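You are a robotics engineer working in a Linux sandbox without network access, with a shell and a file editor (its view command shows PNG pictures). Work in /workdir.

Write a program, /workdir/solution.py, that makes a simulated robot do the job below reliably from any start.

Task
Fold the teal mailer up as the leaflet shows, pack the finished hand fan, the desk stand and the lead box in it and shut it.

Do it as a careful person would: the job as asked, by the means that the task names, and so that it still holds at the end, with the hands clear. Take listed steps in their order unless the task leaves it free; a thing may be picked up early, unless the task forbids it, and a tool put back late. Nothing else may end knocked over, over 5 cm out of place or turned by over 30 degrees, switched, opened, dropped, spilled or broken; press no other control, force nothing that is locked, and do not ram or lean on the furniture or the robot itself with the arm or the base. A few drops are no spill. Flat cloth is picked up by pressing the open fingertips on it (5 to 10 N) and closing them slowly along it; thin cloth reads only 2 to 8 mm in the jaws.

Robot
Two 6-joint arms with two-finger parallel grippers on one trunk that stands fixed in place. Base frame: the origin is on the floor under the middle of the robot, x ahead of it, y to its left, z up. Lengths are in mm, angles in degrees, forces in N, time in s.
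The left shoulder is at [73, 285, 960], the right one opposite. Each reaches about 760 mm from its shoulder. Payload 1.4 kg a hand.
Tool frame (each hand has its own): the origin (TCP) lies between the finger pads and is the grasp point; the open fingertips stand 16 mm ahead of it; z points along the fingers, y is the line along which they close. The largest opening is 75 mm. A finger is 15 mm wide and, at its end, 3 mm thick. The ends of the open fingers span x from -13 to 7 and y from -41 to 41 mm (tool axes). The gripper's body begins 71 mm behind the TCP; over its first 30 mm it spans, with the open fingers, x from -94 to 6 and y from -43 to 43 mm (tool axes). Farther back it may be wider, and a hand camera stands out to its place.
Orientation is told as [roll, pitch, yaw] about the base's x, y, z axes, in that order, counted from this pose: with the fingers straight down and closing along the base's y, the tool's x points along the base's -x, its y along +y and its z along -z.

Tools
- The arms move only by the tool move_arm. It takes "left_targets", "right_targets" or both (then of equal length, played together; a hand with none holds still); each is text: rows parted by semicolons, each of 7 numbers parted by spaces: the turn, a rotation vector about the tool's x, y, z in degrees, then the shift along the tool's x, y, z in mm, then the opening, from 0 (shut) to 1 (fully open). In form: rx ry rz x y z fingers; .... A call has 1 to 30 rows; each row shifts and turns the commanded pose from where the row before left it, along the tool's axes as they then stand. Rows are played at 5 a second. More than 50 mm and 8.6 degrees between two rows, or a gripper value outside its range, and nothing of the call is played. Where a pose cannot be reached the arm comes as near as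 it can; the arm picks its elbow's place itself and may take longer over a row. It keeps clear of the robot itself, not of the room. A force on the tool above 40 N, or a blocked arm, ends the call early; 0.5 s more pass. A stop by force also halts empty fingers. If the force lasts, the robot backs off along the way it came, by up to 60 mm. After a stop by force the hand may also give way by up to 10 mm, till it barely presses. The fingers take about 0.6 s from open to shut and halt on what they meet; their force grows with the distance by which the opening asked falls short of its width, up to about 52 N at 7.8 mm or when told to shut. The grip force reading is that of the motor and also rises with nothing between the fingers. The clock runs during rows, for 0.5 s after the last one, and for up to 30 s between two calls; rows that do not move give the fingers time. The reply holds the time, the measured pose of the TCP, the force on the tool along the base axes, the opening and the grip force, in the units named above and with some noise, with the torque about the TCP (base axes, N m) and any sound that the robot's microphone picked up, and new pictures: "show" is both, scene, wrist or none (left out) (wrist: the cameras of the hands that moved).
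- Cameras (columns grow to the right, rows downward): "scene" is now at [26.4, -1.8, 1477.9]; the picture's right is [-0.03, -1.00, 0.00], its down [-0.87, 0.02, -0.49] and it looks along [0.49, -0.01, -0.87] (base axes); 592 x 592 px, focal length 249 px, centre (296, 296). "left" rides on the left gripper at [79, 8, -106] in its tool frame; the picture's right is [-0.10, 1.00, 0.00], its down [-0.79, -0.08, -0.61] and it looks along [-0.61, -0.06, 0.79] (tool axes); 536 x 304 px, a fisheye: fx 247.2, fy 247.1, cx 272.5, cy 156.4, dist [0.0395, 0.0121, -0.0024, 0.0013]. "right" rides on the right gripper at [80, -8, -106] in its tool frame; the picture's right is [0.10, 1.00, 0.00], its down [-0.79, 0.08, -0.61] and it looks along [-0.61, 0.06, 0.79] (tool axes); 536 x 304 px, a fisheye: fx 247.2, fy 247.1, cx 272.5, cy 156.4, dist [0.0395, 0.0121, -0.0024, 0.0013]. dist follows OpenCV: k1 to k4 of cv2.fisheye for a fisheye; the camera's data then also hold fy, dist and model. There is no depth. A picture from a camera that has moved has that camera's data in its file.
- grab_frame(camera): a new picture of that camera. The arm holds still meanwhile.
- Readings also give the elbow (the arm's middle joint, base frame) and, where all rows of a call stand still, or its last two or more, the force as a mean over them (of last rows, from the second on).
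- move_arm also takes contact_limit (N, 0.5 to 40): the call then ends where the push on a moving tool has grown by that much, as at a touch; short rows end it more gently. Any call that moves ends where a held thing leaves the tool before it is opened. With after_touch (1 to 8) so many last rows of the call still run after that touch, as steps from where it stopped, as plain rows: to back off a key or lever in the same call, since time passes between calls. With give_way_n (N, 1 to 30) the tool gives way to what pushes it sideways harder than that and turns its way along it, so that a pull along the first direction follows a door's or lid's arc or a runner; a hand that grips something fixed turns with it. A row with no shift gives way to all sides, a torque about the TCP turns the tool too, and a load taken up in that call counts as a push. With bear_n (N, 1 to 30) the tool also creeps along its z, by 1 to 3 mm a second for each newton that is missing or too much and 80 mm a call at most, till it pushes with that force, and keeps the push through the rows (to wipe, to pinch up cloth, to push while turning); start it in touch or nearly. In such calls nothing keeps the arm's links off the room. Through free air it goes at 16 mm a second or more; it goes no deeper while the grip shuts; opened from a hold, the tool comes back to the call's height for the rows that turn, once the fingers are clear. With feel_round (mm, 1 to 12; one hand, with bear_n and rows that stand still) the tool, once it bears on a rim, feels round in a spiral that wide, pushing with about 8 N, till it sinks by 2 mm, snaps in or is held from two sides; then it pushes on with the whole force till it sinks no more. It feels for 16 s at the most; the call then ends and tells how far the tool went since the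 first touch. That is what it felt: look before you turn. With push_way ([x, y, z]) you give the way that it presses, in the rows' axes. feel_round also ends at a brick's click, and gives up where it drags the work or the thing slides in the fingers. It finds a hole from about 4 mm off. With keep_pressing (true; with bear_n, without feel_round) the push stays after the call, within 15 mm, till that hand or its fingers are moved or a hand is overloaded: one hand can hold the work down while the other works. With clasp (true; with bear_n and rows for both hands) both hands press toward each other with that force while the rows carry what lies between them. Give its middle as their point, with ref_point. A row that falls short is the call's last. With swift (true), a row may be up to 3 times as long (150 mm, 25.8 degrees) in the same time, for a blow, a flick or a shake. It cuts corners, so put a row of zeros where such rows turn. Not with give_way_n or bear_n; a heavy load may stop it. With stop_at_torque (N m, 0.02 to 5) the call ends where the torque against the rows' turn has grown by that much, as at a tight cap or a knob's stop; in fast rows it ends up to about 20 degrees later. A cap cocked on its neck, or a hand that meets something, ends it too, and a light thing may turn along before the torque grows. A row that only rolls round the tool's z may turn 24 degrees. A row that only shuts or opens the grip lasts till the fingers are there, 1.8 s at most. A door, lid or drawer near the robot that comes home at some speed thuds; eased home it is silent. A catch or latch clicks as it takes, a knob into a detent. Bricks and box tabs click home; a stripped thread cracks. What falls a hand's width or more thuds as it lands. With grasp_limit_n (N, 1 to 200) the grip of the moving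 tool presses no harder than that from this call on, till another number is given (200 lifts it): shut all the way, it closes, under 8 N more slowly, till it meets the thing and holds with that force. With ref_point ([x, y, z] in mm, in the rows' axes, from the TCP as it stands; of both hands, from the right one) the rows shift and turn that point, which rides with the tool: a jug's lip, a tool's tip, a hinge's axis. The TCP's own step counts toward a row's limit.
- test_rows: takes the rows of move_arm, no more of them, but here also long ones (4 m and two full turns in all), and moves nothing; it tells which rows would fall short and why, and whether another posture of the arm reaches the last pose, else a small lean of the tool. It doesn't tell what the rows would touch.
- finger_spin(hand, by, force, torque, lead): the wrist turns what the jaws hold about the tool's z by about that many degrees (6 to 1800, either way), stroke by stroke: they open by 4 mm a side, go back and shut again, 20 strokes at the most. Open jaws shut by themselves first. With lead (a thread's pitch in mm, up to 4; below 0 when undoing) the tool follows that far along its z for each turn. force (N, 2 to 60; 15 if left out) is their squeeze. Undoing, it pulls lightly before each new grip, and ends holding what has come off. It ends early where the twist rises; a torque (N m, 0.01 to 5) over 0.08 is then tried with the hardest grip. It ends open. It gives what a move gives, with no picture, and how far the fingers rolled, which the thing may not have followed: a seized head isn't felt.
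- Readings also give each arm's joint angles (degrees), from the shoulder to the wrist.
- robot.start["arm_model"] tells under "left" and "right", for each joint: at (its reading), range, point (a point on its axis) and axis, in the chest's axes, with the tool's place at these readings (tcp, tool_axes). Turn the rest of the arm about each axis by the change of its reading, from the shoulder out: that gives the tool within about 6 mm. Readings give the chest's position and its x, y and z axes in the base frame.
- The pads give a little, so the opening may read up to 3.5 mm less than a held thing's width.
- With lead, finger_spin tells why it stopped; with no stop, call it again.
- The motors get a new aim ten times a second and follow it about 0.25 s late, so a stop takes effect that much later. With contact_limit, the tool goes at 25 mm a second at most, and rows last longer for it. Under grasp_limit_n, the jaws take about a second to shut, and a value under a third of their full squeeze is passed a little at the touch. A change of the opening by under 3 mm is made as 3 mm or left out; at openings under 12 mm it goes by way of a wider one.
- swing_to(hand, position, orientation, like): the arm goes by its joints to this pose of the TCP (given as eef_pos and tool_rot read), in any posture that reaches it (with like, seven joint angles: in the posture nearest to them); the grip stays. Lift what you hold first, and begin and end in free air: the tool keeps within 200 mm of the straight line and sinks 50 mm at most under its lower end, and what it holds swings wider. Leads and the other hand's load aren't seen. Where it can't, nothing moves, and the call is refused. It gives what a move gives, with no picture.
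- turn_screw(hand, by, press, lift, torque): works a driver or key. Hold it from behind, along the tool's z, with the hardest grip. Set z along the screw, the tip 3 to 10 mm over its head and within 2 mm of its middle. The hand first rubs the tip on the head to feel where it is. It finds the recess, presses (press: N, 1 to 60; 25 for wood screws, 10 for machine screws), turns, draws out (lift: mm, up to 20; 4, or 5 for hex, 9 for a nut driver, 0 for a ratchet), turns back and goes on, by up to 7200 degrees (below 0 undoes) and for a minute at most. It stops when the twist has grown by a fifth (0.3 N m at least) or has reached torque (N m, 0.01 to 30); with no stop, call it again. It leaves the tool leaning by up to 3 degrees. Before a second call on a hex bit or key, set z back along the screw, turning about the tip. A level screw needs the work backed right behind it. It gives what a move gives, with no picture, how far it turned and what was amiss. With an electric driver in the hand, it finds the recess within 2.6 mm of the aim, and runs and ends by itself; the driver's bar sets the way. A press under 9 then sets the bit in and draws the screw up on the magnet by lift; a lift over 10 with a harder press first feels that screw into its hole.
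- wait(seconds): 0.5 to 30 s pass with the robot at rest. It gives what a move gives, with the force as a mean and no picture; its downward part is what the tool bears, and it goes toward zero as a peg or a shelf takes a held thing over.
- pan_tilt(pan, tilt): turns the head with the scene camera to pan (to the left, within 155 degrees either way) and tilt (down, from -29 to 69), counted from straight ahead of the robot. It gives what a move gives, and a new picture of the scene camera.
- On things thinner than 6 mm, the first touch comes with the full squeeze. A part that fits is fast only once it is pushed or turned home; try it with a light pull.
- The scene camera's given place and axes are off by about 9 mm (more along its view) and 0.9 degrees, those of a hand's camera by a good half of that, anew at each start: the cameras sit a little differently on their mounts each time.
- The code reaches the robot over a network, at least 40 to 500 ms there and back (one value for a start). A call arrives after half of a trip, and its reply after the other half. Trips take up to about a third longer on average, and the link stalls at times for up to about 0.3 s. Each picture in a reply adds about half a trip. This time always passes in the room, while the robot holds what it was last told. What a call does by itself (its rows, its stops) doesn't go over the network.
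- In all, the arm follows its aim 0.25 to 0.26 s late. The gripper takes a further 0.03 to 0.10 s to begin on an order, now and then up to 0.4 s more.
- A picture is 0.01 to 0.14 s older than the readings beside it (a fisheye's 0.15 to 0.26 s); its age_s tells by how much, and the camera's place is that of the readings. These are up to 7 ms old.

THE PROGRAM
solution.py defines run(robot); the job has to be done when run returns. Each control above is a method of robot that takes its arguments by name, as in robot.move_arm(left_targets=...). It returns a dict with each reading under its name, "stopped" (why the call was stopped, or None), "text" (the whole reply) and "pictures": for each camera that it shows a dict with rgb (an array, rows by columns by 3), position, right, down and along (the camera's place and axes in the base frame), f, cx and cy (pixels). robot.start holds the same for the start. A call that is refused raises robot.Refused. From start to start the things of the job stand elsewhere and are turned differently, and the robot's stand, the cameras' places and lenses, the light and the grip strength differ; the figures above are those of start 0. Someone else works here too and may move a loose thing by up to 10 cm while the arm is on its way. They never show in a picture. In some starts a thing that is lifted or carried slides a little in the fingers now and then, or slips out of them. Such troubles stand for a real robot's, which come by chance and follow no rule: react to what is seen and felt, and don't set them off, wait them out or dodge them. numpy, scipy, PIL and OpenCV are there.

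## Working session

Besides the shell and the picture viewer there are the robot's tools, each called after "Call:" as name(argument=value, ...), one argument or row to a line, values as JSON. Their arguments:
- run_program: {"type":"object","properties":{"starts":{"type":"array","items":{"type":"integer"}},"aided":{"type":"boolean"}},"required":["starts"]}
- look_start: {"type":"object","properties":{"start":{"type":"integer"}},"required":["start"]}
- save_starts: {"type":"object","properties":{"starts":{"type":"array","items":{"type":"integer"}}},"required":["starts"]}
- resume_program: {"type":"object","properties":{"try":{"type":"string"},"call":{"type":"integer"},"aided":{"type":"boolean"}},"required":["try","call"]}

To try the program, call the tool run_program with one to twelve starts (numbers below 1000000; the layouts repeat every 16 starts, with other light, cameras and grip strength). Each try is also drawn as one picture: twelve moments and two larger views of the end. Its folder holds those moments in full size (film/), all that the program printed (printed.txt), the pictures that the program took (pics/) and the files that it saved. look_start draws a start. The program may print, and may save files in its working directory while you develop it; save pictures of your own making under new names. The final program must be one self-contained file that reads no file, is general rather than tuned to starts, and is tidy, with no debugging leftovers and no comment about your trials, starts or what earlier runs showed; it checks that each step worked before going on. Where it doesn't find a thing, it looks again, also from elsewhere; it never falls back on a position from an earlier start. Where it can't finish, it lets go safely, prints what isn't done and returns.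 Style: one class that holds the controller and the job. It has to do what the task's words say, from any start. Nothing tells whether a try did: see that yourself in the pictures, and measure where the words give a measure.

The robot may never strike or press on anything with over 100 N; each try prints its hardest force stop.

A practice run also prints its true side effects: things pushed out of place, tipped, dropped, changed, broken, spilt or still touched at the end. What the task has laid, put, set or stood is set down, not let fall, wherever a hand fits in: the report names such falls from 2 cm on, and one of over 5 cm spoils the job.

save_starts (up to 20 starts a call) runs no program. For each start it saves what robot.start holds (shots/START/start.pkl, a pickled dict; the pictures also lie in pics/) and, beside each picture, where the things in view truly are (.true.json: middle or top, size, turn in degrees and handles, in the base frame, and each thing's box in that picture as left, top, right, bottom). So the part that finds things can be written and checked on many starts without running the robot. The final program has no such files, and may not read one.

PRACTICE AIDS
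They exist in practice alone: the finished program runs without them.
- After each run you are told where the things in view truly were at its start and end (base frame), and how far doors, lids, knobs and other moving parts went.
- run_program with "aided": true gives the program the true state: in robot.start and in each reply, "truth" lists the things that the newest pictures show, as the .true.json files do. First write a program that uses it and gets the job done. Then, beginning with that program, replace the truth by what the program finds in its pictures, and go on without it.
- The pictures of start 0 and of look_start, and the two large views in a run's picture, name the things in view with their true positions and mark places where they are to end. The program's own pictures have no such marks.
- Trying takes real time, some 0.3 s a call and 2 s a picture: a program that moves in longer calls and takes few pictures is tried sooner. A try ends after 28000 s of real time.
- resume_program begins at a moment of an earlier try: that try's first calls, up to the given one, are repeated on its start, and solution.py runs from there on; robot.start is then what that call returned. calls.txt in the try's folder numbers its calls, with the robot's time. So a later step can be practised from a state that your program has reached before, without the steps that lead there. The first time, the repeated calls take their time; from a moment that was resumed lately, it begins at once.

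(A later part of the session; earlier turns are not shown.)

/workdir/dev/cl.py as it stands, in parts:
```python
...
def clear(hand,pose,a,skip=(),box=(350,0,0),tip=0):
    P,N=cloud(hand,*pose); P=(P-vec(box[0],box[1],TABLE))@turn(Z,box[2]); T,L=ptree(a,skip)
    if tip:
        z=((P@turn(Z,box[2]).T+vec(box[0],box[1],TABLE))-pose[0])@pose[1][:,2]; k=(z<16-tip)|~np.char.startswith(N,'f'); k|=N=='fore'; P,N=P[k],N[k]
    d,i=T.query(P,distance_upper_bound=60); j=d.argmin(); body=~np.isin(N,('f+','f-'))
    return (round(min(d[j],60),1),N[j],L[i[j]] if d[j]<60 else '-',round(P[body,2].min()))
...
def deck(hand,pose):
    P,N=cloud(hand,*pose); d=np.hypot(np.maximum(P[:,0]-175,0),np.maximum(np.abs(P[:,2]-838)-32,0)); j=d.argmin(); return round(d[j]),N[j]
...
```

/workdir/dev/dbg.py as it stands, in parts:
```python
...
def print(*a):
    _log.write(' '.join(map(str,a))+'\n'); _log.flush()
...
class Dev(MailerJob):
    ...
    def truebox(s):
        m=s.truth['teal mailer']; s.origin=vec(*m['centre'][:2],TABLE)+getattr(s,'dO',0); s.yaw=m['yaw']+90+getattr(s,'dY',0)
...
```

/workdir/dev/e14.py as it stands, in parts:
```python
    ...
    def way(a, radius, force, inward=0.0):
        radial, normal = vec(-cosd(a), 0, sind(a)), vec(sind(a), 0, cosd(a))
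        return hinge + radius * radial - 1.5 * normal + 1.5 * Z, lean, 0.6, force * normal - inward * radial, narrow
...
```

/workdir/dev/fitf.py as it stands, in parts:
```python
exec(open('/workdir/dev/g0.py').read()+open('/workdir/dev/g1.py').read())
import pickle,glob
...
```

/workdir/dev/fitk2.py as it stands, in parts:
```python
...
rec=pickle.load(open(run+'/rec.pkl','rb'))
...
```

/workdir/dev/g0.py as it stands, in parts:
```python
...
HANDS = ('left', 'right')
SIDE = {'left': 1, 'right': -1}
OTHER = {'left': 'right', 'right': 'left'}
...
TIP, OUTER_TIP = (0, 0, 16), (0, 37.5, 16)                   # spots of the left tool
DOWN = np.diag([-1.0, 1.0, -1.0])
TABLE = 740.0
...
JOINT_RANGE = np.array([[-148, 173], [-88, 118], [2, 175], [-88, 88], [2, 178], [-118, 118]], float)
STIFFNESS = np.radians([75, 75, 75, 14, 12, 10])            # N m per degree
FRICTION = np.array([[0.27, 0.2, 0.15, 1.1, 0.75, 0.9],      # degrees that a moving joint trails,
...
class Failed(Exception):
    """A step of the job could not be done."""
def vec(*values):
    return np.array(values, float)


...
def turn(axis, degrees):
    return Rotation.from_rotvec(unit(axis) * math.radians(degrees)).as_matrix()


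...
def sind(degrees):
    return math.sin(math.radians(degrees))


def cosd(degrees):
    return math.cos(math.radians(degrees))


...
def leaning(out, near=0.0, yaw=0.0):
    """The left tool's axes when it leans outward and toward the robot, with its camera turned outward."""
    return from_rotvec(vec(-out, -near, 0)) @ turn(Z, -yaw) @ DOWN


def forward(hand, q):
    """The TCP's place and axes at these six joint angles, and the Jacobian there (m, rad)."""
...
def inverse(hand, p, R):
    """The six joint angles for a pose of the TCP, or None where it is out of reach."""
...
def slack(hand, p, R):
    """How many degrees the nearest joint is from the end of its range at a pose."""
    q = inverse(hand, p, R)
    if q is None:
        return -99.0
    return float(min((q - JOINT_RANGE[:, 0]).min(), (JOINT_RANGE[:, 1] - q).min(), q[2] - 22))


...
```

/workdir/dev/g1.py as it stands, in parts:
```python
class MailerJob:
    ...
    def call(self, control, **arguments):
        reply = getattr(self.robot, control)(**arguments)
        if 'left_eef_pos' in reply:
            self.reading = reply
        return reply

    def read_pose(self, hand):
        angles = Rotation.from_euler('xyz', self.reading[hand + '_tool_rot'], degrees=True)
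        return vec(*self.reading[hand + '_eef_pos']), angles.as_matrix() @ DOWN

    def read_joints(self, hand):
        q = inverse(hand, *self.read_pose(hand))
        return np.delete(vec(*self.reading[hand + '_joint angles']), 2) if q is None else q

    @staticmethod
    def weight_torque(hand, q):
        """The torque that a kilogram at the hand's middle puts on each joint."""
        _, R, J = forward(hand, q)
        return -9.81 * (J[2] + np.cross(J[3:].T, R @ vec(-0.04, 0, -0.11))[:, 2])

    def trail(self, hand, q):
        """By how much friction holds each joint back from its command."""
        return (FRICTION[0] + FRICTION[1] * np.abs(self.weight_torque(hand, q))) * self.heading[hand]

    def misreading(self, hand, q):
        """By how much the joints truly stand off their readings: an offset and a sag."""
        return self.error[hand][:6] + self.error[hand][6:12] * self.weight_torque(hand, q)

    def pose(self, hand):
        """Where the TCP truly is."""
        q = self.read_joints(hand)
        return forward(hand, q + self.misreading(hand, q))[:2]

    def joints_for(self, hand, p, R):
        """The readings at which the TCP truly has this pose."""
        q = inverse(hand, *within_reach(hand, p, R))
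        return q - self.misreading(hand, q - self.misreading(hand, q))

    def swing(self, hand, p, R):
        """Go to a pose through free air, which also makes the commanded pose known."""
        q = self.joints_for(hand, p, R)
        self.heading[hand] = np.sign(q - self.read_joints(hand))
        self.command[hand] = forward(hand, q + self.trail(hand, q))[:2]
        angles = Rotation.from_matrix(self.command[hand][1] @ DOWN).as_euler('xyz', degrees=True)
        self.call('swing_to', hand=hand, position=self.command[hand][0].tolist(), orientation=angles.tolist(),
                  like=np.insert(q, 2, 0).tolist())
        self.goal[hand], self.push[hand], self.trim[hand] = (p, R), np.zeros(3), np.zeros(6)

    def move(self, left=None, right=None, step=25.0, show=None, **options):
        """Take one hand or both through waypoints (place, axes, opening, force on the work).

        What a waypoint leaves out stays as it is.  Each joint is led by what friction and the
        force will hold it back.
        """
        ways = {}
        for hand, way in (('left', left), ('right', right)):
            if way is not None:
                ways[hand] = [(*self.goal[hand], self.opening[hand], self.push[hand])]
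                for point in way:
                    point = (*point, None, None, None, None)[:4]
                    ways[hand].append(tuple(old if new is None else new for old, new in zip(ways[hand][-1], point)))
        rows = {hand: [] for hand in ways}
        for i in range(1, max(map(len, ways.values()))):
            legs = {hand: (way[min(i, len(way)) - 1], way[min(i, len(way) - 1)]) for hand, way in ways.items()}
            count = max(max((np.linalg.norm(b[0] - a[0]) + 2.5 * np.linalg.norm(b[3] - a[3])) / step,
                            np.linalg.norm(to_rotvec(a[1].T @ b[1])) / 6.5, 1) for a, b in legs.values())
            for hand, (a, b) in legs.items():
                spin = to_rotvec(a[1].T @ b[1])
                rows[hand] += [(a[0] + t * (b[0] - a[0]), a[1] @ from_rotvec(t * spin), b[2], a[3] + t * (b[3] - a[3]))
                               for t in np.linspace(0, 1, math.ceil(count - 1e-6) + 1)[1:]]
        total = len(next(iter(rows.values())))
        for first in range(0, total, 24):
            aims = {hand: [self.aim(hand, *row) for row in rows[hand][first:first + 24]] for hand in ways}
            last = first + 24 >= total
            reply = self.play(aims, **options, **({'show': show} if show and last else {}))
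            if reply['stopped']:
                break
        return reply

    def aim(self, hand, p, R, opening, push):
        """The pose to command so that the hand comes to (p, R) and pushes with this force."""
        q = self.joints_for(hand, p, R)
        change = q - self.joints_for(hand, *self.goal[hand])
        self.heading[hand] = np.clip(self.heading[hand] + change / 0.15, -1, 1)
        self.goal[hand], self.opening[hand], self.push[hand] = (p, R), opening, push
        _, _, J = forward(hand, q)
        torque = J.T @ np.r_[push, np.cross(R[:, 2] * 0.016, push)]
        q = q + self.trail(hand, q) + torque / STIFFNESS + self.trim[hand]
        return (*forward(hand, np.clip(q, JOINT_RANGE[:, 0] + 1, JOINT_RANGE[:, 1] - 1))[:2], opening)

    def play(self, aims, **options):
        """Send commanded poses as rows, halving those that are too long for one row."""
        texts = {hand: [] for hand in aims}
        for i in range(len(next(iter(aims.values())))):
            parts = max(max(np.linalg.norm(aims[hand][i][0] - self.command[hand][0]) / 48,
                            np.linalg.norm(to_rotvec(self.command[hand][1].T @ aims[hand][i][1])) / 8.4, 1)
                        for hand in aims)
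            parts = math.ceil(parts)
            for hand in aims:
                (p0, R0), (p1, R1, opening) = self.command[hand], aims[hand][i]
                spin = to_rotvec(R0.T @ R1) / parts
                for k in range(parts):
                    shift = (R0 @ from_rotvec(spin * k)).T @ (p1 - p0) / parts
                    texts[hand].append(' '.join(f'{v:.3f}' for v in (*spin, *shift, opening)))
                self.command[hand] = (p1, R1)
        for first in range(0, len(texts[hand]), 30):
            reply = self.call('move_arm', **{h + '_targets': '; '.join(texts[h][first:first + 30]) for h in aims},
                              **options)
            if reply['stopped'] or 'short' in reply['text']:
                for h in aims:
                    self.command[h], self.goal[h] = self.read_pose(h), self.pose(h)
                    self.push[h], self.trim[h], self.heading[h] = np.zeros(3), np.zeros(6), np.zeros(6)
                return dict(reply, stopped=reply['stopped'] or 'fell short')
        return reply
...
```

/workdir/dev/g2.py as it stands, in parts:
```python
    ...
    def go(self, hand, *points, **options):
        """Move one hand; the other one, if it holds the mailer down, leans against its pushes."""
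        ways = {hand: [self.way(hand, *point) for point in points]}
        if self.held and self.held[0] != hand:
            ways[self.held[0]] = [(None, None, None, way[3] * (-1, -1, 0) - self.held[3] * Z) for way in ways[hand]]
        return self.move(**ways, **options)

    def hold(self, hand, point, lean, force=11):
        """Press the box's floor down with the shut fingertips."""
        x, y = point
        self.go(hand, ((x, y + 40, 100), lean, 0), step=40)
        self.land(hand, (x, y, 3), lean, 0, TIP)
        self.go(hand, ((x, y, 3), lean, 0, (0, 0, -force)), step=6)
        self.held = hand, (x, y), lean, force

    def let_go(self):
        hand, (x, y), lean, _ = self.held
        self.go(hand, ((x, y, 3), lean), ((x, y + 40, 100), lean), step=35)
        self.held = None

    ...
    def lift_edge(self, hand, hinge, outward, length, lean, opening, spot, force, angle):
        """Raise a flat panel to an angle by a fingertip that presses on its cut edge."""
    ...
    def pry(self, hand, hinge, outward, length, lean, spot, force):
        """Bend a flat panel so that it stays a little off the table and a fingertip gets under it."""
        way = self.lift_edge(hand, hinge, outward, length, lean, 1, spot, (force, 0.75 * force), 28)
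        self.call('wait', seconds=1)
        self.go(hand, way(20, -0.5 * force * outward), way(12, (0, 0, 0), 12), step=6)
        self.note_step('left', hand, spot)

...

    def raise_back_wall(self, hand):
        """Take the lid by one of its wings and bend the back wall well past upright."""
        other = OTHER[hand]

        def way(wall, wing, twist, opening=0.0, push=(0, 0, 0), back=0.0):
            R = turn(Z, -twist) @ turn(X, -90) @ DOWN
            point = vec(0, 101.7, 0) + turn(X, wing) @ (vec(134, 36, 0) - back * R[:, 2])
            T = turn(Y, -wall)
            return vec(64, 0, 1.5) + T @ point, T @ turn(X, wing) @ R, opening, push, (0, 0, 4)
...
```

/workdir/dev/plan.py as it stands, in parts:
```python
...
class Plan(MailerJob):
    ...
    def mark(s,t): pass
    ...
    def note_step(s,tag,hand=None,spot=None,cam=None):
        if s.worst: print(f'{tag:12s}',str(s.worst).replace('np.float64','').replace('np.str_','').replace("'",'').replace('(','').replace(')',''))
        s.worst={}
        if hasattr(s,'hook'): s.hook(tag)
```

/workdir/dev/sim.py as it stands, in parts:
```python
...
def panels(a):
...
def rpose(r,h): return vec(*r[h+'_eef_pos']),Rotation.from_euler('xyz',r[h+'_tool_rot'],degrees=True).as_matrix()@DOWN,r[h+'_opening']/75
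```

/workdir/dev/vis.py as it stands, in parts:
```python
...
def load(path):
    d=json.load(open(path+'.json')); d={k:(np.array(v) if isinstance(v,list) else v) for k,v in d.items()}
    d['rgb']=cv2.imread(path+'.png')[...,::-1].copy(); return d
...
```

```bash
cd /workdir; cat dev/fitk2.py; python3 - <<'E'
exec(open('/workdir/dev/sim.py').read())
rows=[]
for f in sorted(glob.glob('runs/03[0-8]*/rec.pkl')):
    for c in pickle.load(open(f,'rb'))['rec']:
        r=c['r']
        if c['control']!='move_arm' or r.get('stopped'): continue
        for h in HANDS:
            if h+'_targets' not in c['args']: continue
            p,R,_=rpose(r,h); q=inverse(h,p,R); qc=inverse(h,*c['cmd'][h])
            if q is None or qc is None: continue
            J=forward(h,q)[2]; tau=-J.T@np.r_[r[h+'_wrist_force'],r[h+'_moment']]
            rows.append(np.r_[qc-q,tau,MailerJob.weight_torque(h,q),c['heading'][h]])
A=np.array(rows); np.set_printoptions(precision=2)
for j in range(6):
    d,t,w,hd=A[:,j],A[:,6+j],A[:,12+j],A[:,18+j]
    M=np.c_[np.radians(d),np.ones(len(d)),w,hd]; x=np.linalg.lstsq(M,t,rcond=None)[0]
    print(j,x,np.std(t-M@x))
    o=np.argsort(d); print('   ',' '.join(f'{d[k].mean():.1f}:{t[k].mean():.2f}' for k in np.array_split(o,14)), '|',' '.join(f'{d[k]:.1f}:{t[k]:.2f}' for k in (*o[:3],*o[-3:])))
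E
```

```text
import sys,glob; sys.path.insert(0,'dev')
from base import *
np.set_printoptions(precision=2,linewidth=200,floatmode='fixed',sign=' ')
run='runs/007_start4'
rec=pickle.load(open(run+'/rec.pkl','rb'))
h='right';qp=None;n=0
for x in rec:
    r=x['r']; q=np.delete(np.array(r[h+'_joint angles']),2)
    if h in x['hands'] and qp is not None:
        qc=ik(h,*x['cmd'][h]); J=fk(h,q,True)[2]
        print('%4.0f'%r[h+'_eef_pos'][2],qc-q,-J.T@np.r_[r[h+'_wrist_force'],r[h+'_moment']],np.sign(q-qp).astype(int))
        n+=1
        if n>22: break
    qp=q
0 [63.61  0.12  0.   -0.3 ] 0.3272876032794183
    -1.0:-0.39 -0.6:-0.24 -0.5:-0.21 -0.3:-0.00 -0.1:0.02 -0.0:0.11 0.1:0.03 0.2:0.09 0.3:-0.05 0.3:0.06 0.4:0.11 0.7:0.43 1.0:1.01 1.9:2.30 | -1.9:-1.97 -1.3:-0.59 -1.1:-0.64 2.9:3.46 3.0:3.65 3.1:3.53
1 [92.74  0.44 -0.13 -1.49] 0.5677958032211972
    -1.9:-1.01 -1.2:-0.30 -0.9:-0.27 0.1:0.50 0.8:0.42 0.9:0.35 1.0:0.04 1.1:0.15 1.5:0.35 2.2:1.54 3.4:4.04 5.4:7.44 5.8:8.20 6.5:8.98 | -2.5:-1.23 -2.3:-1.86 -2.2:-1.03 6.7:9.05 6.7:10.07 6.8:9.43
2 [72.68  0.23  0.05 -0.5 ] 0.43879287505195597
    -1.7:-1.09 -1.4:-0.96 -1.2:-0.57 -1.1:-0.47 -0.8:-0.54 -0.1:0.16 0.4:0.43 0.5:0.60 0.7:0.47 1.0:0.73 1.7:1.90 2.2:2.78 2.7:3.35 3.5:4.56 | -2.2:-0.73 -2.2:-1.16 -2.1:-0.47 4.0:4.52 4.3:5.22 4.3:5.77
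3 [ 8.2  -0.29  0.24 -0.35] 0.36630288205972567
    -4.4:-0.35 -2.4:-0.19 -1.9:-0.26 -1.5:-0.23 -1.2:-0.05 -0.9:0.02 -0.4:-0.31 0.9:-0.03 1.4:-0.18 2.2:-0.04 3.5:0.02 6.3:1.14 8.4:1.32 11.5:1.94 | -7.7:-1.04 -7.1:-1.91 -7.0:-1.40 13.0:2.08 13.1:2.41 13.4:2.32
4 [ 8.59 -0.01  0.38 -0.12] 0.13667786771409404
    -3.7:-0.67 -1.7:-0.19 -1.1:0.03 -0.9:0.02 -0.7:-0.00 -0.4:-0.05 0.2:-0.01 0.5:0.04 0.6:0.02 0.7:0.07 0.8:0.09 1.0:0.04 1.4:0.07 3.3:0.41 | -5.8:-1.24 -5.7:-1.09 -5.5:-1.17 6.4:1.14 7.0:0.97 7.6:1.18
5 [ 5.09  0.01  1.36 -0.02] 0.0988713438591912
    -2.3:-0.12 -1.1:-0.08 -0.9:-0.09 -0.8:-0.05 -0.4:-0.01 0.3:0.03 0.5:0.02 0.7:0.04 0.9:0.04 1.2:0.03 1.5:0.15 1.8:0.16 2.2:0.19 2.7:0.35 | -4.7:-0.07 -4.3:-0.05 -4.2:-0.04 3.1:0.38 3.2:0.45 3.4:0.48
```

```bash
cd /workdir; cat > dev/fitk3.py <<'E'
exec(open('/workdir/dev/sim.py').read())
from scipy.optimize import least_squares
def load(pat):
  rows=[]
  for f in sorted(glob.glob(pat)):
    last={}
    for c in pickle.load(open(f,'rb'))['rec']:
        r=c['r']
        if 'left_eef_pos' not in r or 'heading' not in c: continue
        for h in HANDS:
            p,R,_=rpose(r,h); q=inverse(h,p,R); qc=inverse(h,*c['cmd'][h])
            if q is None or qc is None: continue
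            if c['control']=='move_arm' and not r.get('stopped') and h+'_targets' in c['args'] and h in last:
                J=forward(h,q)[2]; tau=-J.T@np.r_[r[h+'_wrist_force'],r[h+'_moment']]
                rows.append(np.r_[qc-q,tau,MailerJob.weight_torque(h,q),c['heading'][h],q-last[h][0],qc-last[h][1],SIDE[h]])
            last[h]=q,qc
  return np.array(rows)
np.set_printoptions(precision=2)
for pat in ('runs/0[23]*_start0/rec.pkl','runs/0[12]*_start4/rec.pkl','runs/0[012]*_start15/rec.pkl'):
  A=load(pat); print(pat,len(A))
  if not len(A): continue
  for j in range(6):
    d,t,w,hd,dq,dc=(A[:,6*k+j] for k in range(6))
    M={'hd':lambda x:x[0]*np.radians(d-(x[1]+x[2]*abs(w))*hd-x[3]*w),
       'dq':lambda x:x[0]*np.radians(d-(x[1]+x[2]*abs(w))*np.tanh(dq/.2)-x[3]*w),
       'dz':lambda x:x[0]*np.radians(d-x[3]*w-np.clip(d-x[3]*w,-(x[1]+x[2]*abs(w)),x[1]+x[2]*abs(w))),
       'mix':lambda x:x[0]*np.radians(d-x[3]*w-np.clip(d-x[3]*w,-(x[1]+x[2]*abs(w)),x[1]+x[2]*abs(w))-x[4]*hd)}
    out=''
    for k,m in M.items():
        s=least_squares(lambda x:m(x)-t,[STIFFNESS[j]*57,.5,.1,0,0],loss='soft_l1',f_scale=.3); out+=f' | {k} {s.x[:4+(k=="mix")]} {np.std(s.fun):.3f}'
    print(j,out)
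E
python3 dev/fitk3.py
```

```text
runs/0[23]*_start0/rec.pkl 521
0  | hd [73.05  0.21  0.1   0.  ] 0.372 | dq [69.11  0.19  0.1   0.  ] 0.405 | dz [81.35  0.36  0.1   0.  ] 0.346 | mix [81.32  0.38 13.99  0.   -0.02] 0.347
1  | hd [92.41 -0.01  0.27 -0.01] 0.774 | dq [77.29 -0.17  0.29 -0.03] 1.098 | dz [99.11  0.07  0.32 -0.01] 0.691 | mix [101.56   0.52   0.24  -0.02  -0.05] 0.696
2  | hd [63.57 -0.05  0.13 -0.13] 0.623 | dq [56.55  0.01  0.04 -0.15] 0.630 | dz [72.11 -0.24  0.3  -0.11] 0.578 | mix [80.32 -0.12  0.57 -0.19 -0.37] 0.524
3  | hd [8.1  1.38 2.6  1.74] 0.471 | dq [9.13 0.89 2.78 1.28] 0.495 | dz [13.11  0.12  3.68 -0.11] 0.534 | mix [10.94 -0.25  2.47  1.84  1.75] 0.473
4  | hd [10.04  0.64  0.73 -1.01] 0.160 | dq [10.15  0.6   1.09  0.46] 0.168 | dz [13.49  0.81  0.55  0.04] 0.173 | mix [11.09  0.27  0.27 -0.78  0.52] 0.158
5  | hd [7.29 0.31 2.06 3.95] 0.098 | dq [ 6.48  0.32 -4.51  3.52] 0.098 | dz [ 7.61  0.41 -2.61  3.8 ] 0.099 | mix [ 7.55  0.25 -2.69  3.61  0.15] 0.098
runs/0[12]*_start4/rec.pkl 65
0  | hd [     0.   -23840.04      0.1       0.  ] 0.398 | dq [  0.4  -22.83   0.1    0.  ] 0.398 | dz [  0.88 149.42   0.1    0.  ] 0.435 | mix [ 1.13  0.    0.1   0.   -6.97] 0.398
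1  | hd [ -0.1   39.27  -6.57 -14.53] 1.451 | dq [ -0.06 -11.66   0.26 -26.61] 1.456 | dz [     -0.    274517.1  -145174.09   54382.3 ] 1.431 | mix [  -0.03 1665.04 -901.11  360.58  143.52] 1.420
2  | hd [     0.      984.95 -44050.5    -406.43] 0.682 | dq [ 7.5  -0.62 -1.2   0.  ] 0.804 | dz [11.09  0.38 11.72 12.26] 0.827 | mix [     0.   -22689.06   5574.82   5445.84 -72566.54] 0.675
3  | hd [  0.21 -39.71 113.66 -19.34] 0.441 | dq [     0.   -32838.17  61966.85  -7335.7 ] 0.428 | dz [ 0.17 -0.34  3.53  0.5 ] 0.452 | mix [ 0.19 -0.32  5.63  2.7  -7.34] 0.452
4  | hd [ 4.27  0.64  3.44 -0.8 ] 0.229 | dq [3.71 0.12 7.18 1.67] 0.236 | dz [28.95  1.18 31.29  6.04] 0.199 | mix [10.94 -0.1  22.84 14.97  0.29] 0.214
5  | hd [ 0.41 -3.95 79.2  -1.11] 0.092 | dq [ 0.45 -4.66 73.88 -4.7 ] 0.091 | dz [ 0.65 20.3   0.66 -0.07] 0.096 | mix [   0.6    -2.33  -84.65 -127.86   -0.93] 0.090Traceback (most recent call last):
  File "/workdir/dev/fitk3.py", line 20, in <module>
    A=load(pat); print(pat,len(A))
  File "/workdir/dev/fitk3.py", line 7, in load
    for c in pickle.load(open(f,'rb'))['rec']:
             ~~~~~~~~~~~~~~~~~~~~~~~~~^^^^^^^
TypeError: list indices must be integers or slices, not str
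```

```bash
cd /workdir
python3 - <<'E'
import pickle,numpy as np
for run in ('032','033'):
  for c in pickle.load(open(f'runs/{run}_start0/rec.pkl','rb'))['rec']:
    T={t['name'].replace('teal mailer ',''):t for t in c['r'].get('truth') or []}
    if c['n']>=83 and T and c['n']<112:
        m=T.get('teal mailer'); 
        print(run,c['n'],c['r']['t'],m and (m['centre'],m['tilt']),{k:(T[k].get('now'),T[k]['centre']) for k in ('back wall','lid','tuck flap') if k in T})
E
grep -o "back wall turns[^;]*" runs/032_start0/*.txt
```

```text
Traceback (most recent call last):
  File "<stdin>", line 7, in <module>
KeyError: 't'
```

```bash
cd /workdir; python3 - <<'E'
import pickle,numpy as np
for run in ('032','033'):
  for c in pickle.load(open(f'runs/{run}_start0/rec.pkl','rb'))['rec']:
    T={t['name'].replace('teal mailer ',''):t for t in c['r'].get('truth') or []}
    if c['n']>=83 and T and c['n']<112:
        m=T.get('teal mailer'); 
        print(run,c['n'],m and (m['centre'],m['tilt']),{k:(T[k].get('now'),T[k]['centre']) for k in ('back wall','lid','tuck flap') if k in T})
E
```

```text
032 83 ([386.0, -10.0, 742.0], 0) {'back wall': (79.0, [456.0, -10.0, 774.0]), 'lid': (6.3, [467.0, -10.0, 868.0])}
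032 84 ([386.0, -10.0, 741.0], 0) {'back wall': (80.2, [455.0, -10.0, 774.0]), 'lid': (5.8, [465.0, -10.0, 868.0])}
032 85 ([352.0, -10.0, 744.0], 1) {'back wall': (77.0, [423.0, -21.0, 776.0]), 'lid': (7.5, [436.0, -21.0, 869.0]), 'tuck flap': (0.1, [445.0, -20.0, 960.0])}
032 86 ([354.0, -16.0, 743.0], 1) {'back wall': (75.6, [426.0, -22.0, 775.0]), 'lid': (8.1, [441.0, -22.0, 868.0]), 'tuck flap': (-1.0, [452.0, -21.0, 959.0])}
032 87 ([354.0, -16.0, 743.0], 1) {'lid': (8.1, [441.0, -22.0, 868.0]), 'tuck flap': (-1.0, [452.0, -21.0, 959.0])}
032 88 ([342.0, -16.0, 741.0], 0) {'back wall': (89.5, [405.0, -25.0, 774.0]), 'lid': (10.6, [395.0, -24.0, 868.0]), 'tuck flap': (-1.0, [380.0, -22.0, 958.0])}
032 89 ([342.0, -16.0, 741.0], 0) {'back wall': (89.5, [405.0, -26.0, 774.0]), 'lid': (10.7, [395.0, -24.0, 868.0]), 'tuck flap': (-1.0, [379.0, -22.0, 958.0])}
032 90 ([339.0, -33.0, 741.0], 0) {'lid': (4.3, [343.0, -34.0, 854.0]), 'tuck flap': (-1.0, [297.0, -27.0, 933.0])}
032 91 ([339.0, -33.0, 741.0], 0) {'lid': (4.3, [342.0, -34.0, 853.0]), 'tuck flap': (-1.0, [297.0, -27.0, 932.0])}
032 92 ([347.0, -43.0, 742.0], 0) {'lid': (6.1, [314.0, -39.0, 823.0]), 'tuck flap': (-1.0, [242.0, -31.0, 879.0])}
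032 93 ([347.0, -44.0, 741.0], 0) {'lid': (6.3, [314.0, -40.0, 823.0]), 'tuck flap': (-1.0, [242.0, -31.0, 878.0])}
032 94 ([348.0, -44.0, 741.0], 0) {'lid': (5.7, [314.0, -40.0, 823.0]), 'tuck flap': (-1.0, [241.0, -31.0, 878.0])}
032 95 ([348.0, -44.0, 741.0], 0) {'lid': (5.7, [314.0, -40.0, 823.0]), 'tuck flap': (-1.0, [241.0, -31.0, 878.0])}
032 96 ([383.0, -22.0, 743.0], 1) {'lid': (1.1, [450.0, -26.0, 871.0]), 'tuck flap': (-1.0, [452.0, -24.0, 962.0])}
032 97 ([371.0, -17.0, 744.0], 1) {'lid': (0.9, [440.0, -25.0, 871.0]), 'tuck flap': (-1.0, [444.0, -23.0, 962.0])}
032 98 ([362.0, -14.0, 741.0], 0) {}
032 99 ([362.0, -14.0, 741.0], 0) {}
033 100 ([362.0, -14.0, 741.0], 0) {}
033 101 ([362.0, -14.0, 741.0], 0) {}
033 102 ([362.0, -14.0, 741.0], 0) {}
033 103 ([362.0, -14.0, 741.0], 0) {}
033 104 ([389.0, 0.0, 741.0], 0) {}
033 105 ([395.0, 3.0, 741.0], 0) {}
033 106 ([395.0, 3.0, 741.0], 0) {}
033 107 ([395.0, 3.0, 741.0], 0) {}
033 108 ([395.0, 3.0, 742.0], 0) {}
033 109 ([395.0, 3.0, 742.0], 0) {}
033 110 ([395.0, 3.0, 742.0], 0) {'back wall': (73.4, [469.0, 2.0, 773.0]), 'lid': (0.4, [495.0, 2.0, 864.0])}
033 111 ([395.0, 3.0, 742.0], 0) {'back wall': (73.4, [469.0, 2.0, 773.0]), 'lid': (0.4, [495.0, 2.0, 864.0])}
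```

```bash
cd /workdir; cat > dev/t.py <<'E'
exec(open('/workdir/dev/cl.py').read())
def pose(a,out,y,box,r=44,tilt=0):
    R=turn(Y,a-90)@leaning(out,0,90); pt=vec(-64,y,1.5)+r*vec(-cosd(a),0,sind(a))
    T=turn(Y,tilt); R=T@R; pt=vec(64,0,1.5)+T@(pt-vec(64,0,1.5))
    return vec(box[0],box[1],TABLE)+pt-R@vec(0,0,4),R,0.05
for box in ((340,0,0),(390,0,0),(390,-50,0)):
  for out in (15,30,45,55):
    o=f'{box} out {out}: '
    for a in (60,90,120,135,147):
        P=pose(a,out,60,box); q=inverse('left',*P[:2]); c=clear('left',P,dict(fw=a,bw=40),('fw',),box)
        o+=f'| {a}: sl {slack("left",*P[:2]):.0f} dk {deck("left",P)[0]} c {c[0]:.0f}{c[1]}-{c[2]} '
    print(o, q)
E
python3 dev/t.py
```

```text
(340, 0, 0) out 15: | 60: sl 29 dk 0 c 30f+-base | 90: sl 51 dk 58 c 29f+-base | 120: sl 29 dk 115 c 22f+-base | 135: sl 7 dk 124 c 1m5-lid | 147: sl -16 dk 130 c 0m5-lid  [ 30.8  82.5  40.3 104.1  50.4 -68.8]
(340, 0, 0) out 30: | 60: sl 16 dk 0 c 25f+-lfe | 90: sl 39 dk 58 c 25f+-lfe | 120: sl 42 dk 113 c 21f+-base | 135: sl 20 dk 124 c 2m5-lid | 147: sl -1 dk 130 c 1l4-lid  [ 26.   72.5  61.5  88.6  39.8 -68.1]
(340, 0, 0) out 45: | 60: sl 7 dk 0 c 13f+-lfe | 90: sl 29 dk 58 c 13f+-lfe | 120: sl 36 dk 107 c 13f--lfe | 135: sl 30 dk 124 c 2m5-llw | 147: sl 15 dk 130 c 0m5-llw  [ 21.6  65.5  78.3  73.2  28.8 -65.4]
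(340, 0, 0) out 55: | 60: sl 3 dk 0 c 5f+-lfe | 90: sl 24 dk 58 c 5f+-lfe | 120: sl 28 dk 102 c 5f--lfe | 135: sl 23 dk 123 c 3cam-liw | 147: sl 19 dk 129 c 1cam-liw  [ 19.   61.5  89.2  60.4  21.4 -60.9]
(390, 0, 0) out 15: | 60: sl 34 dk 37 c 30f+-base | 90: sl 60 dk 108 c 29f+-base | 120: sl 19 dk 164 c 22f+-base | 135: sl -11 dk 172 c 1m5-lid | 147: sl -99 dk 178 c 10f+-base  None
(390, 0, 0) out 30: | 60: sl 23 dk 30 c 25f+-lfe | 90: sl 50 dk 108 c 25f+-lfe | 120: sl 32 dk 163 c 21f+-base | 135: sl 6 dk 172 c 1m5-lid | 147: sl -99 dk 178 c 10f+-base  None
(390, 0, 0) out 45: | 60: sl 15 dk 27 c 13f+-lfe | 90: sl 41 dk 108 c 13f+-lfe | 120: sl 36 dk 157 c 13f--lfe | 135: sl 21 dk 172 c 0m5-llw | 147: sl -2 dk 178 c 0m5-llw  [ 19.3  77.5  52.8  89.9  30.3 -69.1]
(390, 0, 0) out 55: | 60: sl 12 dk 28 c 5f+-lfe | 90: sl 36 dk 108 c 5f+-lfe | 120: sl 28 dk 152 c 5f--lfe | 135: sl 23 dk 171 c 1m5-llw | 147: sl 11 dk 177 c 1cam-liw  [ 16.9  71.5  67.4  76.6  22.6 -65.7]
(390, -50, 0) out 15: | 60: sl 46 dk 37 c 30f+-base | 90: sl 57 dk 108 c 29f+-base | 120: sl 15 dk 164 c 22f+-base | 135: sl -99 dk 172 c 16f+-base | 147: sl -99 dk 178 c 10f+-base  None
(390, -50, 0) out 30: | 60: sl 32 dk 30 c 25f+-lfe | 90: sl 58 dk 108 c 25f+-lfe | 120: sl 33 dk 163 c 21f+-base | 135: sl 5 dk 172 c 2m5-lid | 147: sl -99 dk 178 c 10f+-base  None
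(390, -50, 0) out 45: | 60: sl 23 dk 27 c 13f+-lfe | 90: sl 46 dk 108 c 13f+-lfe | 120: sl 36 dk 157 c 13f--lfe | 135: sl 28 dk 172 c 5m5-llw | 147: sl 2 dk 178 c 1m5-llw  [ 25.   79.9  46.1  85.8  26.9 -59.4]
(390, -50, 0) out 55: | 60: sl 19 dk 28 c 5f+-lfe | 90: sl 40 dk 108 c 5f+-lfe | 120: sl 29 dk 152 c 5f--lfe | 135: sl 22 dk 171 c 3cam-liw | 147: sl 18 dk 177 c 1cam-liw  [ 22.9  70.5  67.3  63.8  19.6 -50.8]
```

```bash
cd /workdir; cp dev/g2.py dev/old_g2_a.txt; python3 - <<'E'
s=open('dev/g0.py').read()
s=s.replace("np.radians([75, 75, 75, 14, 12, 10])","np.radians([75, 85, 72, 11.5, 11, 8])")
open('dev/g0.py','w').write(s)
s=open('dev/g1.py').read()
old=s[s.index("        change = q - self.joints_for(hand, *self.goal[hand])"):s.index("        return (*forward(hand, np.clip")]
new='''        arm = forward(hand, q)[2].T @ np.vstack([np.eye(3), np.cross(R[:, 2] * 0.016, np.eye(3)).T])
        change = q - self.joints_for(hand, *self.goal[hand]) + arm @ (push - self.push[hand]) / STIFFNESS
        self.heading[hand] = np.clip(self.heading[hand] + change / 0.15, -1, 1)
        self.goal[hand], self.opening[hand], self.push[hand] = (p, R), opening, push
        q = q + self.trail(hand, q) + arm @ push / STIFFNESS + self.trim[hand]
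'''
s=s.replace(old,new)
open('dev/g1.py','w').write(s)
s=open('dev/g2.py').read()
s=s[:s.index("    def raise_back_wall")]
s=s.replace("def hold(self, hand, point, lean, force=11)","def hold(self, hand, point, lean, force=10)")
s+='''    @staticmethod
    def on_wing(wall, wing, twist, opening=0.0, push=(0, 0, 0), back=0.0):
        """The waypoint of a hand that has the lid by a wing, at these angles of back wall and wing."""
        R = turn(Z, -twist) @ turn(X, -90) @ DOWN
        point = vec(0, 101.7, 0) + turn(X, wing) @ (vec(142, 36, 0) - back * R[:, 2])
        T = turn(Y, -wall)
        return vec(64, 0, 1.5) + T @ point, T @ turn(X, wing) @ R, opening, push, (0, 0, 4)

    @staticmethod
    def on_front_wall(wall, opening=0.0, push=(0, 0, 0), back=0.0, tilt=0.0, y=55):
        """The waypoint of a hand that has the front wall, with the floor tilted up about the back wall's crease."""
        R = turn(Y, tilt + wall - 90) @ leaning(28, 0, 90)
        point = vec(64, 0, 1.5) + turn(Y, tilt) @ (vec(-128, y, 0) + 44 * vec(-cosd(wall), 0, sind(wall)))
        return point - back * R[:, 2], R, opening, push, (0, 0, 4)

    def pinch(self, hand, point):
        """Shut the fingers at a waypoint, and tell whether card is between them."""
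        self.go(hand, point, point, point)
        return 1 < self.reading[hand + '_opening'] < 6

    def raise_lid(self, hand):
        """Pry up one of the lid's wings, and bend the back wall's crease by it."""
        other, way = OTHER[hand], self.on_wing
        self.hold(other, (190, 70), (25, 15, 60))
        twist = np.interp(self.origin[0], (315, 385), (-10, -18))
        hinge, steep = vec(209, 101.7, 0), way(0, 73, twist)[1]
        self.go(hand, ((200, 170, 70), steep, 1, (0, 0, 0), OUTER_TIP), step=40)
        self.pry(hand, hinge, Y, 56.3, steep, OUTER_TIP, 7.5)
        self.lift_edge(hand, hinge, Y, 54, steep, 0.4, (0, 15, 16), (5, 1), 48)
        self.go(hand, way(0, 58, twist, 0.2, back=20), way(0, 58, twist, 0.2), step=6)
        if not self.pinch(hand, way(0, 58, twist)):
            raise Failed('the wing was missed')
        self.note_step('pinch', hand)
        self.let_go()
        self.hold(other, (0, 50), (22, 16, 87))
        for part in np.split(np.linspace(6, 102, 16), 2):
            self.go(hand, *[way(a, np.interp(a, (20, 90), (58, 20)), twist,
                                push=min(a / 25, 2 + a / 60) * vec(-sind(a), 0, cosd(a))) for a in part], step=14)
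            self.note_step(f'bw {part[-1]:.0f}', hand)
        self.call('wait', seconds=4)
        self.go(hand, *[way(a, np.interp(a, (20, 90), (58, 20)), twist) for a in (102, 85, 70, 55)], step=20)
        self.let_go()
        self.note_step('free', hand)
        self.go(hand, *[way(a, np.interp(a, (20, 90), (58, 20)), twist) for a in (40, 25, 10, 4)], step=14)
        self.note_step('tilted', hand)
        return twist

    def raise_front_wall(self, hand, twist, x):
        """Take the front wall of the tipped mailer, set the floor down and bend the wall past upright."""
        other, way, tilt = OTHER[hand], self.on_front_wall, 44
        self.go(hand, way(22, 0.9, back=90, tilt=tilt - 5), step=40)
        self.go(hand, way(18, 0.9, tilt=tilt - 5), step=12)
        self.note_step('round', hand, cam=1)
        if not self.pinch(hand, way(18, tilt=tilt - 5)):
            raise Failed('the front wall was missed')
        self.note_step('front pinch', hand)
        wing = [self.on_wing(4, 58, twist, 0.3, back=back) for back in (0, 0, 70)]
        self.go(other, *wing, ((170, 280, 150), (25, 10, 20)), step=25)
        self.go(hand, *[way(90 - 72 * t / (tilt - 5), tilt=t, push=(0, 0, -4 + t / 10)) for t in np.linspace(tilt - 5, 0, 6)[1:]], step=14)
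        self.note_step('down', hand)
        self.origin, self.yaw = vec(x, 0, TABLE), 0.0
        self.go(hand, way(90, push=(0, 0, -4)), step=14)
        self.note_step('carried', hand)
        self.go(hand, *[way(a, push=(0, 0, -6)) for a in (100, 112, 124)], step=10)
        self.call('wait', seconds=4)
        self.note_step('fw 124', hand)
        self.go(hand, *[way(a, push=(0, 0, -6)) for a in (110, 90)], step=14)
        self.note_step('fw 90', hand)

    def crease_back_wall(self, hand):
        """Take the raised lid by a wing again, and bend the back wall as far as it goes."""
        other, way, twist = OTHER[hand], self.on_wing, 20
        self.go(hand, way(50, 25, twist, 0.8, back=70), step=40)
        self.go(hand, way(50, 25, twist, 0.8), step=14)
        self.note_step('round', hand, cam=1)
        if not self.pinch(hand, way(50, 25, twist)):
            raise Failed('the wing was missed')
        self.go(hand, *[way(a, np.interp(a, (50, 90), (25, 0)), twist, push=a / 30 * vec(-sind(a), 0, cosd(a)) - a / 18 * Z)
                        for a in (60, 70, 80, 90)], step=14)
        self.go(hand, way(90, 0, twist, push=(0, 0, -7)), step=14)
        self.note_step('bw 90', hand)
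        self.go(other, *[self.on_front_wall(80, 0.4, back=back) for back in (0, 0, 60)], ((-40, 290, 170), (25, 0, 60)), step=25)
        self.note_step('alone', hand)
        for part in np.array_split(np.arange(96, 151, 6), 2):
            self.go(hand, *[way(a, np.interp(a, (90, 110), (0, -8)), twist, push=(0, 0, -7)) for a in part], step=12)
            self.note_step(f'bw {part[-1]:.0f}', hand)
        self.call('wait', seconds=6)
        self.note_step('held', hand)
        self.go(hand, *[way(a, -8, twist, push=(0, 0, -2)) for a in (150, 130, 115, 100, 80)], step=18)
        self.go(hand, *[way(80, -8, twist, 0.3, back=back) for back in (0, 0, 70)], ((20, 290, 170), (35, 5, 20)))
        self.note_step('let go', hand)
'''
open('dev/g2.py','w').write(s)
E
cat > dev/e12.py <<'E'
def exp(s):
    s.truebox(); t=s.raise_lid('left'); s.mark('tilted'); s.raise_front_wall('right',t,390); s.mark('fw'); s.crease_back_wall('left'); s.truebox()
E
cat > dev/t.py <<'E'
exec(open('/workdir/dev/plan.py').read())
for box in ((315,0,0),(385,0,0)):
    s=Plan(box); s.skip=tuple(k for k in panels({}) if k not in('row','riw','low','liw')); s.pinch=lambda h,p:s.go(h,p) or 1
    s.check0=s.check; s.push={h:np.zeros(3) for h in HANDS}
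    t=s.raise_lid('left'); s.raise_front_wall('right',t,390); s.box=(390,0,0); s.crease_back_wall('left'); print()
E
python3 dev/t.py
```

```text
edge 28      {arms: 85, f-, f+root, slack: 20, l, -50, 403, 192, deck: 103, f+, l, box: 60, f+, -, r, -50, -401, 194, low: 36, l}
left         {arms: 88, f-, f+root, slack: 47, l, 209, 118, 30, deck: 224, cam, l, box: 60, f+, -, l, 209, 118, 30, low: 53, r}
edge 48      {arms: 114, f-, f+root, slack: 45, l, 209, 127, 40, deck: 224, cam, l, box: 60, f+, -, l, 209, 150, 30, low: 36, l}
pinch        {arms: 120, -, f+, slack: 54, l, 208, 114, 22, deck: 220, cam, l, box: 60, f+, -, l, 204, 124, 38, low: 49, l}
bw 51        {arms: 120, -, f+, slack: 33, l, 142, 119, 123, deck: 71, plate, r, box: 50.1, f+, row, r, 0, -50, 3, low: 47, r}
bw 102       {arms: 116, f-, f-root, slack: -80, l, 25, 124, 140, deck: 12, l4, l, box: 7.8, cam, liw, l, 25, 124, 140, low: 11, l}
free         {arms: 116, f-, f-root, slack: -80, l, 25, 124, 140, deck: 12, l4, l, box: 7.8, cam, liw, l, 25, 124, 140, low: 11, l}
tilted       {arms: 120, -, f+, slack: 43, l, 162, 118, 107, deck: 153, cam, l, box: 60, f+, -, l, 162, 118, 107, low: 65, l}
round        {arms: 120, -, f+, slack: 24, r, -53, -49, 110, deck: 2, f+root, r, box: 60, f+, -, r, -22, -90, 120, low: 125, r}
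front pinch  {arms: 120, -, f+, slack: 24, r, -53, -49, 110, deck: 19, plate, r, box: 60, f+, -, r, -53, -49, 110, low: 143, r}
down         {arms: 120, -, f+, slack: 26, r, -60, -49, 97, deck: 12, plate, r, box: 60, f+, -, l, 206, 114, 32, low: 59, l}
carried      {arms: 120, -, f+, slack: 44, r, -101, -49, 34, deck: 70, plate, r, box: 60, f+, -, r, -101, -49, 34, low: 85, r}
fw 124       {arms: 120, -, f+, slack: 24, r, -45, -49, 29, deck: 126, plate, r, box: 57.1, f-, row, r, -45, -49, 29, low: 60, r}
fw 90        {arms: 120, -, f+, slack: 45, r, -52, -49, 32, deck: 108, plate, r, box: 60, f+, -, r, -52, -49, 32, low: 76, r}
round        {arms: 120, -, f+, slack: 24, l, 138, 183, 150, deck: 229, cam, l, box: 60, f+, -, l, 109, 247, 149, low: 103, l}
bw 90        {arms: 120, -, f+, slack: 18, l, 64, 126, 139, deck: 238, plate, l, box: 60, f+, -, l, 144, 124, 113, low: 85, l}
alone        {arms: 120, -, f+, slack: 21, r, -40, -290, 170, deck: 77, f+root, r, box: 60, f+, -, r, -69, -49, 34, low: 79, r}
bw 120       {arms: 120, -, f+, slack: 15, l, 11, 126, 128, deck: 144, plate, l, box: 60, f+, -, l, 50, 126, 138, low: 86, l}
bw 150       {arms: 120, -, f+, slack: 9, l, -53, 126, 73, deck: 37, l4, l, box: 59.8, plate, liw, l, -53, 126, 73, low: 56, l}
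let go       {arms: 120, -, f+, slack: -34, l, 104, 191, 158, deck: 37, l4, l, box: 59.8, plate, liw, l, -53, 126, 73, low: 56, l}

edge 28      {arms: 84, f-, f+root, slack: 20, r, -116, -403, 195, deck: 107, f+, l, box: 60, f+, -, r, -116, -403, 195, low: 39, l}
left         {arms: 86, f-root, f+root, slack: 28, l, 209, 118, 30, deck: 258, fore, r, box: 60, f+, -, l, 209, 118, 30, low: 53, r}
edge 48      {arms: 113, f-, f+root, slack: 27, l, 209, 123, 44, deck: 258, fore, r, box: 60, f+, -, l, 209, 150, 30, low: 39, l}
pinch        {arms: 120, -, f+, slack: 37, l, 209, 114, 22, deck: 258, fore, r, box: 60, f+, -, l, 203, 124, 38, low: 52, l}
bw 51        {arms: 120, -, f+, slack: 23, l, 143, 120, 124, deck: 137, l4, r, box: 42.2, cam, liw, l, 143, 120, 124, low: 45, l}
bw 102       {arms: 116, f-, f-root, slack: -76, l, 25, 124, 142, deck: 80, m5, l, box: 0.7, cam, liw, l, 25, 124, 142, low: 0, l}
free         {arms: 116, f-, f-root, slack: -76, l, 25, 124, 142, deck: 80, m5, l, box: 0.7, cam, liw, l, 25, 124, 142, low: 0, l}
tilted       {arms: 120, -, f+, slack: 45, l, 164, 118, 108, deck: 197, l4, l, box: 57.2, cam, liw, l, 164, 118, 108, low: 60, l}
round        {arms: 120, -, f+, slack: 32, r, -65, -63, 133, deck: 53, f+root, r, box: 60, f+, -, r, -22, -90, 120, low: 125, r}
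front pinch  {arms: 120, -, f+, slack: 32, r, -53, -49, 110, deck: 77, plate, r, box: 60, f+, -, r, -53, -49, 110, low: 143, r}
down         {arms: 120, -, f+, slack: 10, l, 170, 280, 150, deck: 77, plate, r, box: 60, f+, -, l, 207, 114, 32, low: 62, l}
carried      {arms: 120, -, f+, slack: 52, r, -64, -49, 34, deck: 108, plate, r, box: 60, f+, -, r, -64, -49, 34, low: 85, r}
fw 124       {arms: 120, -, f+, slack: 24, r, -45, -49, 29, deck: 126, plate, r, box: 57.0, f-, row, r, -45, -49, 29, low: 60, r}
fw 90        {arms: 120, -, f+, slack: 45, r, -52, -49, 32, deck: 108, plate, r, box: 60, f+, -, r, -52, -49, 32, low: 76, r}
round        {arms: 120, -, f+, slack: 18, l, 156, 247, 149, deck: 268, cam, l, box: 60, f+, -, l, 156, 247, 149, low: 103, l}
bw 90        {arms: 120, -, f+, slack: 18, l, 64, 126, 139, deck: 238, plate, l, box: 60, f+, -, l, 144, 124, 113, low: 85, l}
alone        {arms: 120, -, f+, slack: 21, r, -40, -290, 170, deck: 77, f+root, r, box: 60, f+, -, r, -69, -49, 34, low: 79, r}
bw 120       {arms: 120, -, f+, slack: 15, l, 11, 126, 128, deck: 144, plate, l, box: 60, f+, -, l, 50, 126, 138, low: 86, l}
bw 150       {arms: 120, -, f+, slack: 9, l, -53, 126, 73, deck: 37, l4, l, box: 59.8, plate, liw, l, -53, 126, 73, low: 56, l}
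let go       {arms: 120, -, f+, slack: -34, l, 104, 191, 158, deck: 37, l4, l, box: 59.8, plate, liw, l, -53, 126, 73, low: 56, l}
```

```bash
cd /workdir; cat > dev/t.py <<'E'
exec(open('/workdir/dev/plan.py').read())
for box in ((315,0,0),(370,0,0)):
  s=Plan(box)
  for twist in (-12,-4,4,12):
    print(box[0],'twist',twist,end=' ')
    for wall,wings in ((0,(58,73)),(50,(0,30,58)),(80,(-8,0,30,58)),(105,(-8,0,30,58))):
        print('|',wall,end=': ')
        for wing in wings:
            p,R,*_=s.way('left',*s.on_wing(wall,wing,twist)); P=(p,R,0.05)
            print(f'{slack("left",p,R):.0f}/{min(99,deck("left",P)[0])}',end=' ')
    print()
E
python3 dev/t.py
```

```text
315 twist -12 | 0: 58/99 50/99 | 50: -50/99 22/99 28/99 | 80: -82/99 -88/99 -38/24 -39/15 | 105: -51/99 -64/64 -90/0 -86/0 
315 twist -4 | 0: 42/99 33/99 | 50: -54/99 31/99 35/99 | 80: -64/99 -89/99 -10/53 -12/48 | 105: -37/99 -55/65 -76/0 -91/0 
315 twist 4 | 0: 17/99 -99/99 | 50: -10/99 31/99 43/99 | 80: -36/99 2/99 18/90 7/65 | 105: -38/99 2/99 -55/0 -84/0 
315 twist 12 | 0: -99/99 -99/99 | 50: -7/99 32/99 52/99 | 80: -3/99 10/99 23/99 12/61 | 105: -1/99 10/99 -25/36 -65/9 
370 twist -12 | 0: 30/99 17/99 | 50: -36/99 31/99 41/99 | 80: -88/99 -75/99 -25/78 -23/23 | 105: -63/99 -76/99 -73/24 -81/0 
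370 twist -4 | 0: -99/99 -99/99 | 50: -39/99 30/99 48/99 | 80: -79/99 -81/99 -0/96 -2/55 | 105: -43/99 -69/99 -57/9 -73/0 
370 twist 4 | 0: -99/99 -99/99 | 50: -99/99 30/99 57/99 | 80: -41/99 2/99 26/99 18/90 | 105: -37/99 2/99 -35/12 -60/0 
370 twist 12 | 0: -99/99 -99/99 | 50: -99/99 32/99 65/99 | 80: -10/99 10/99 35/99 24/99 | 105: -2/99 10/99 -8/43 -40/10 
```

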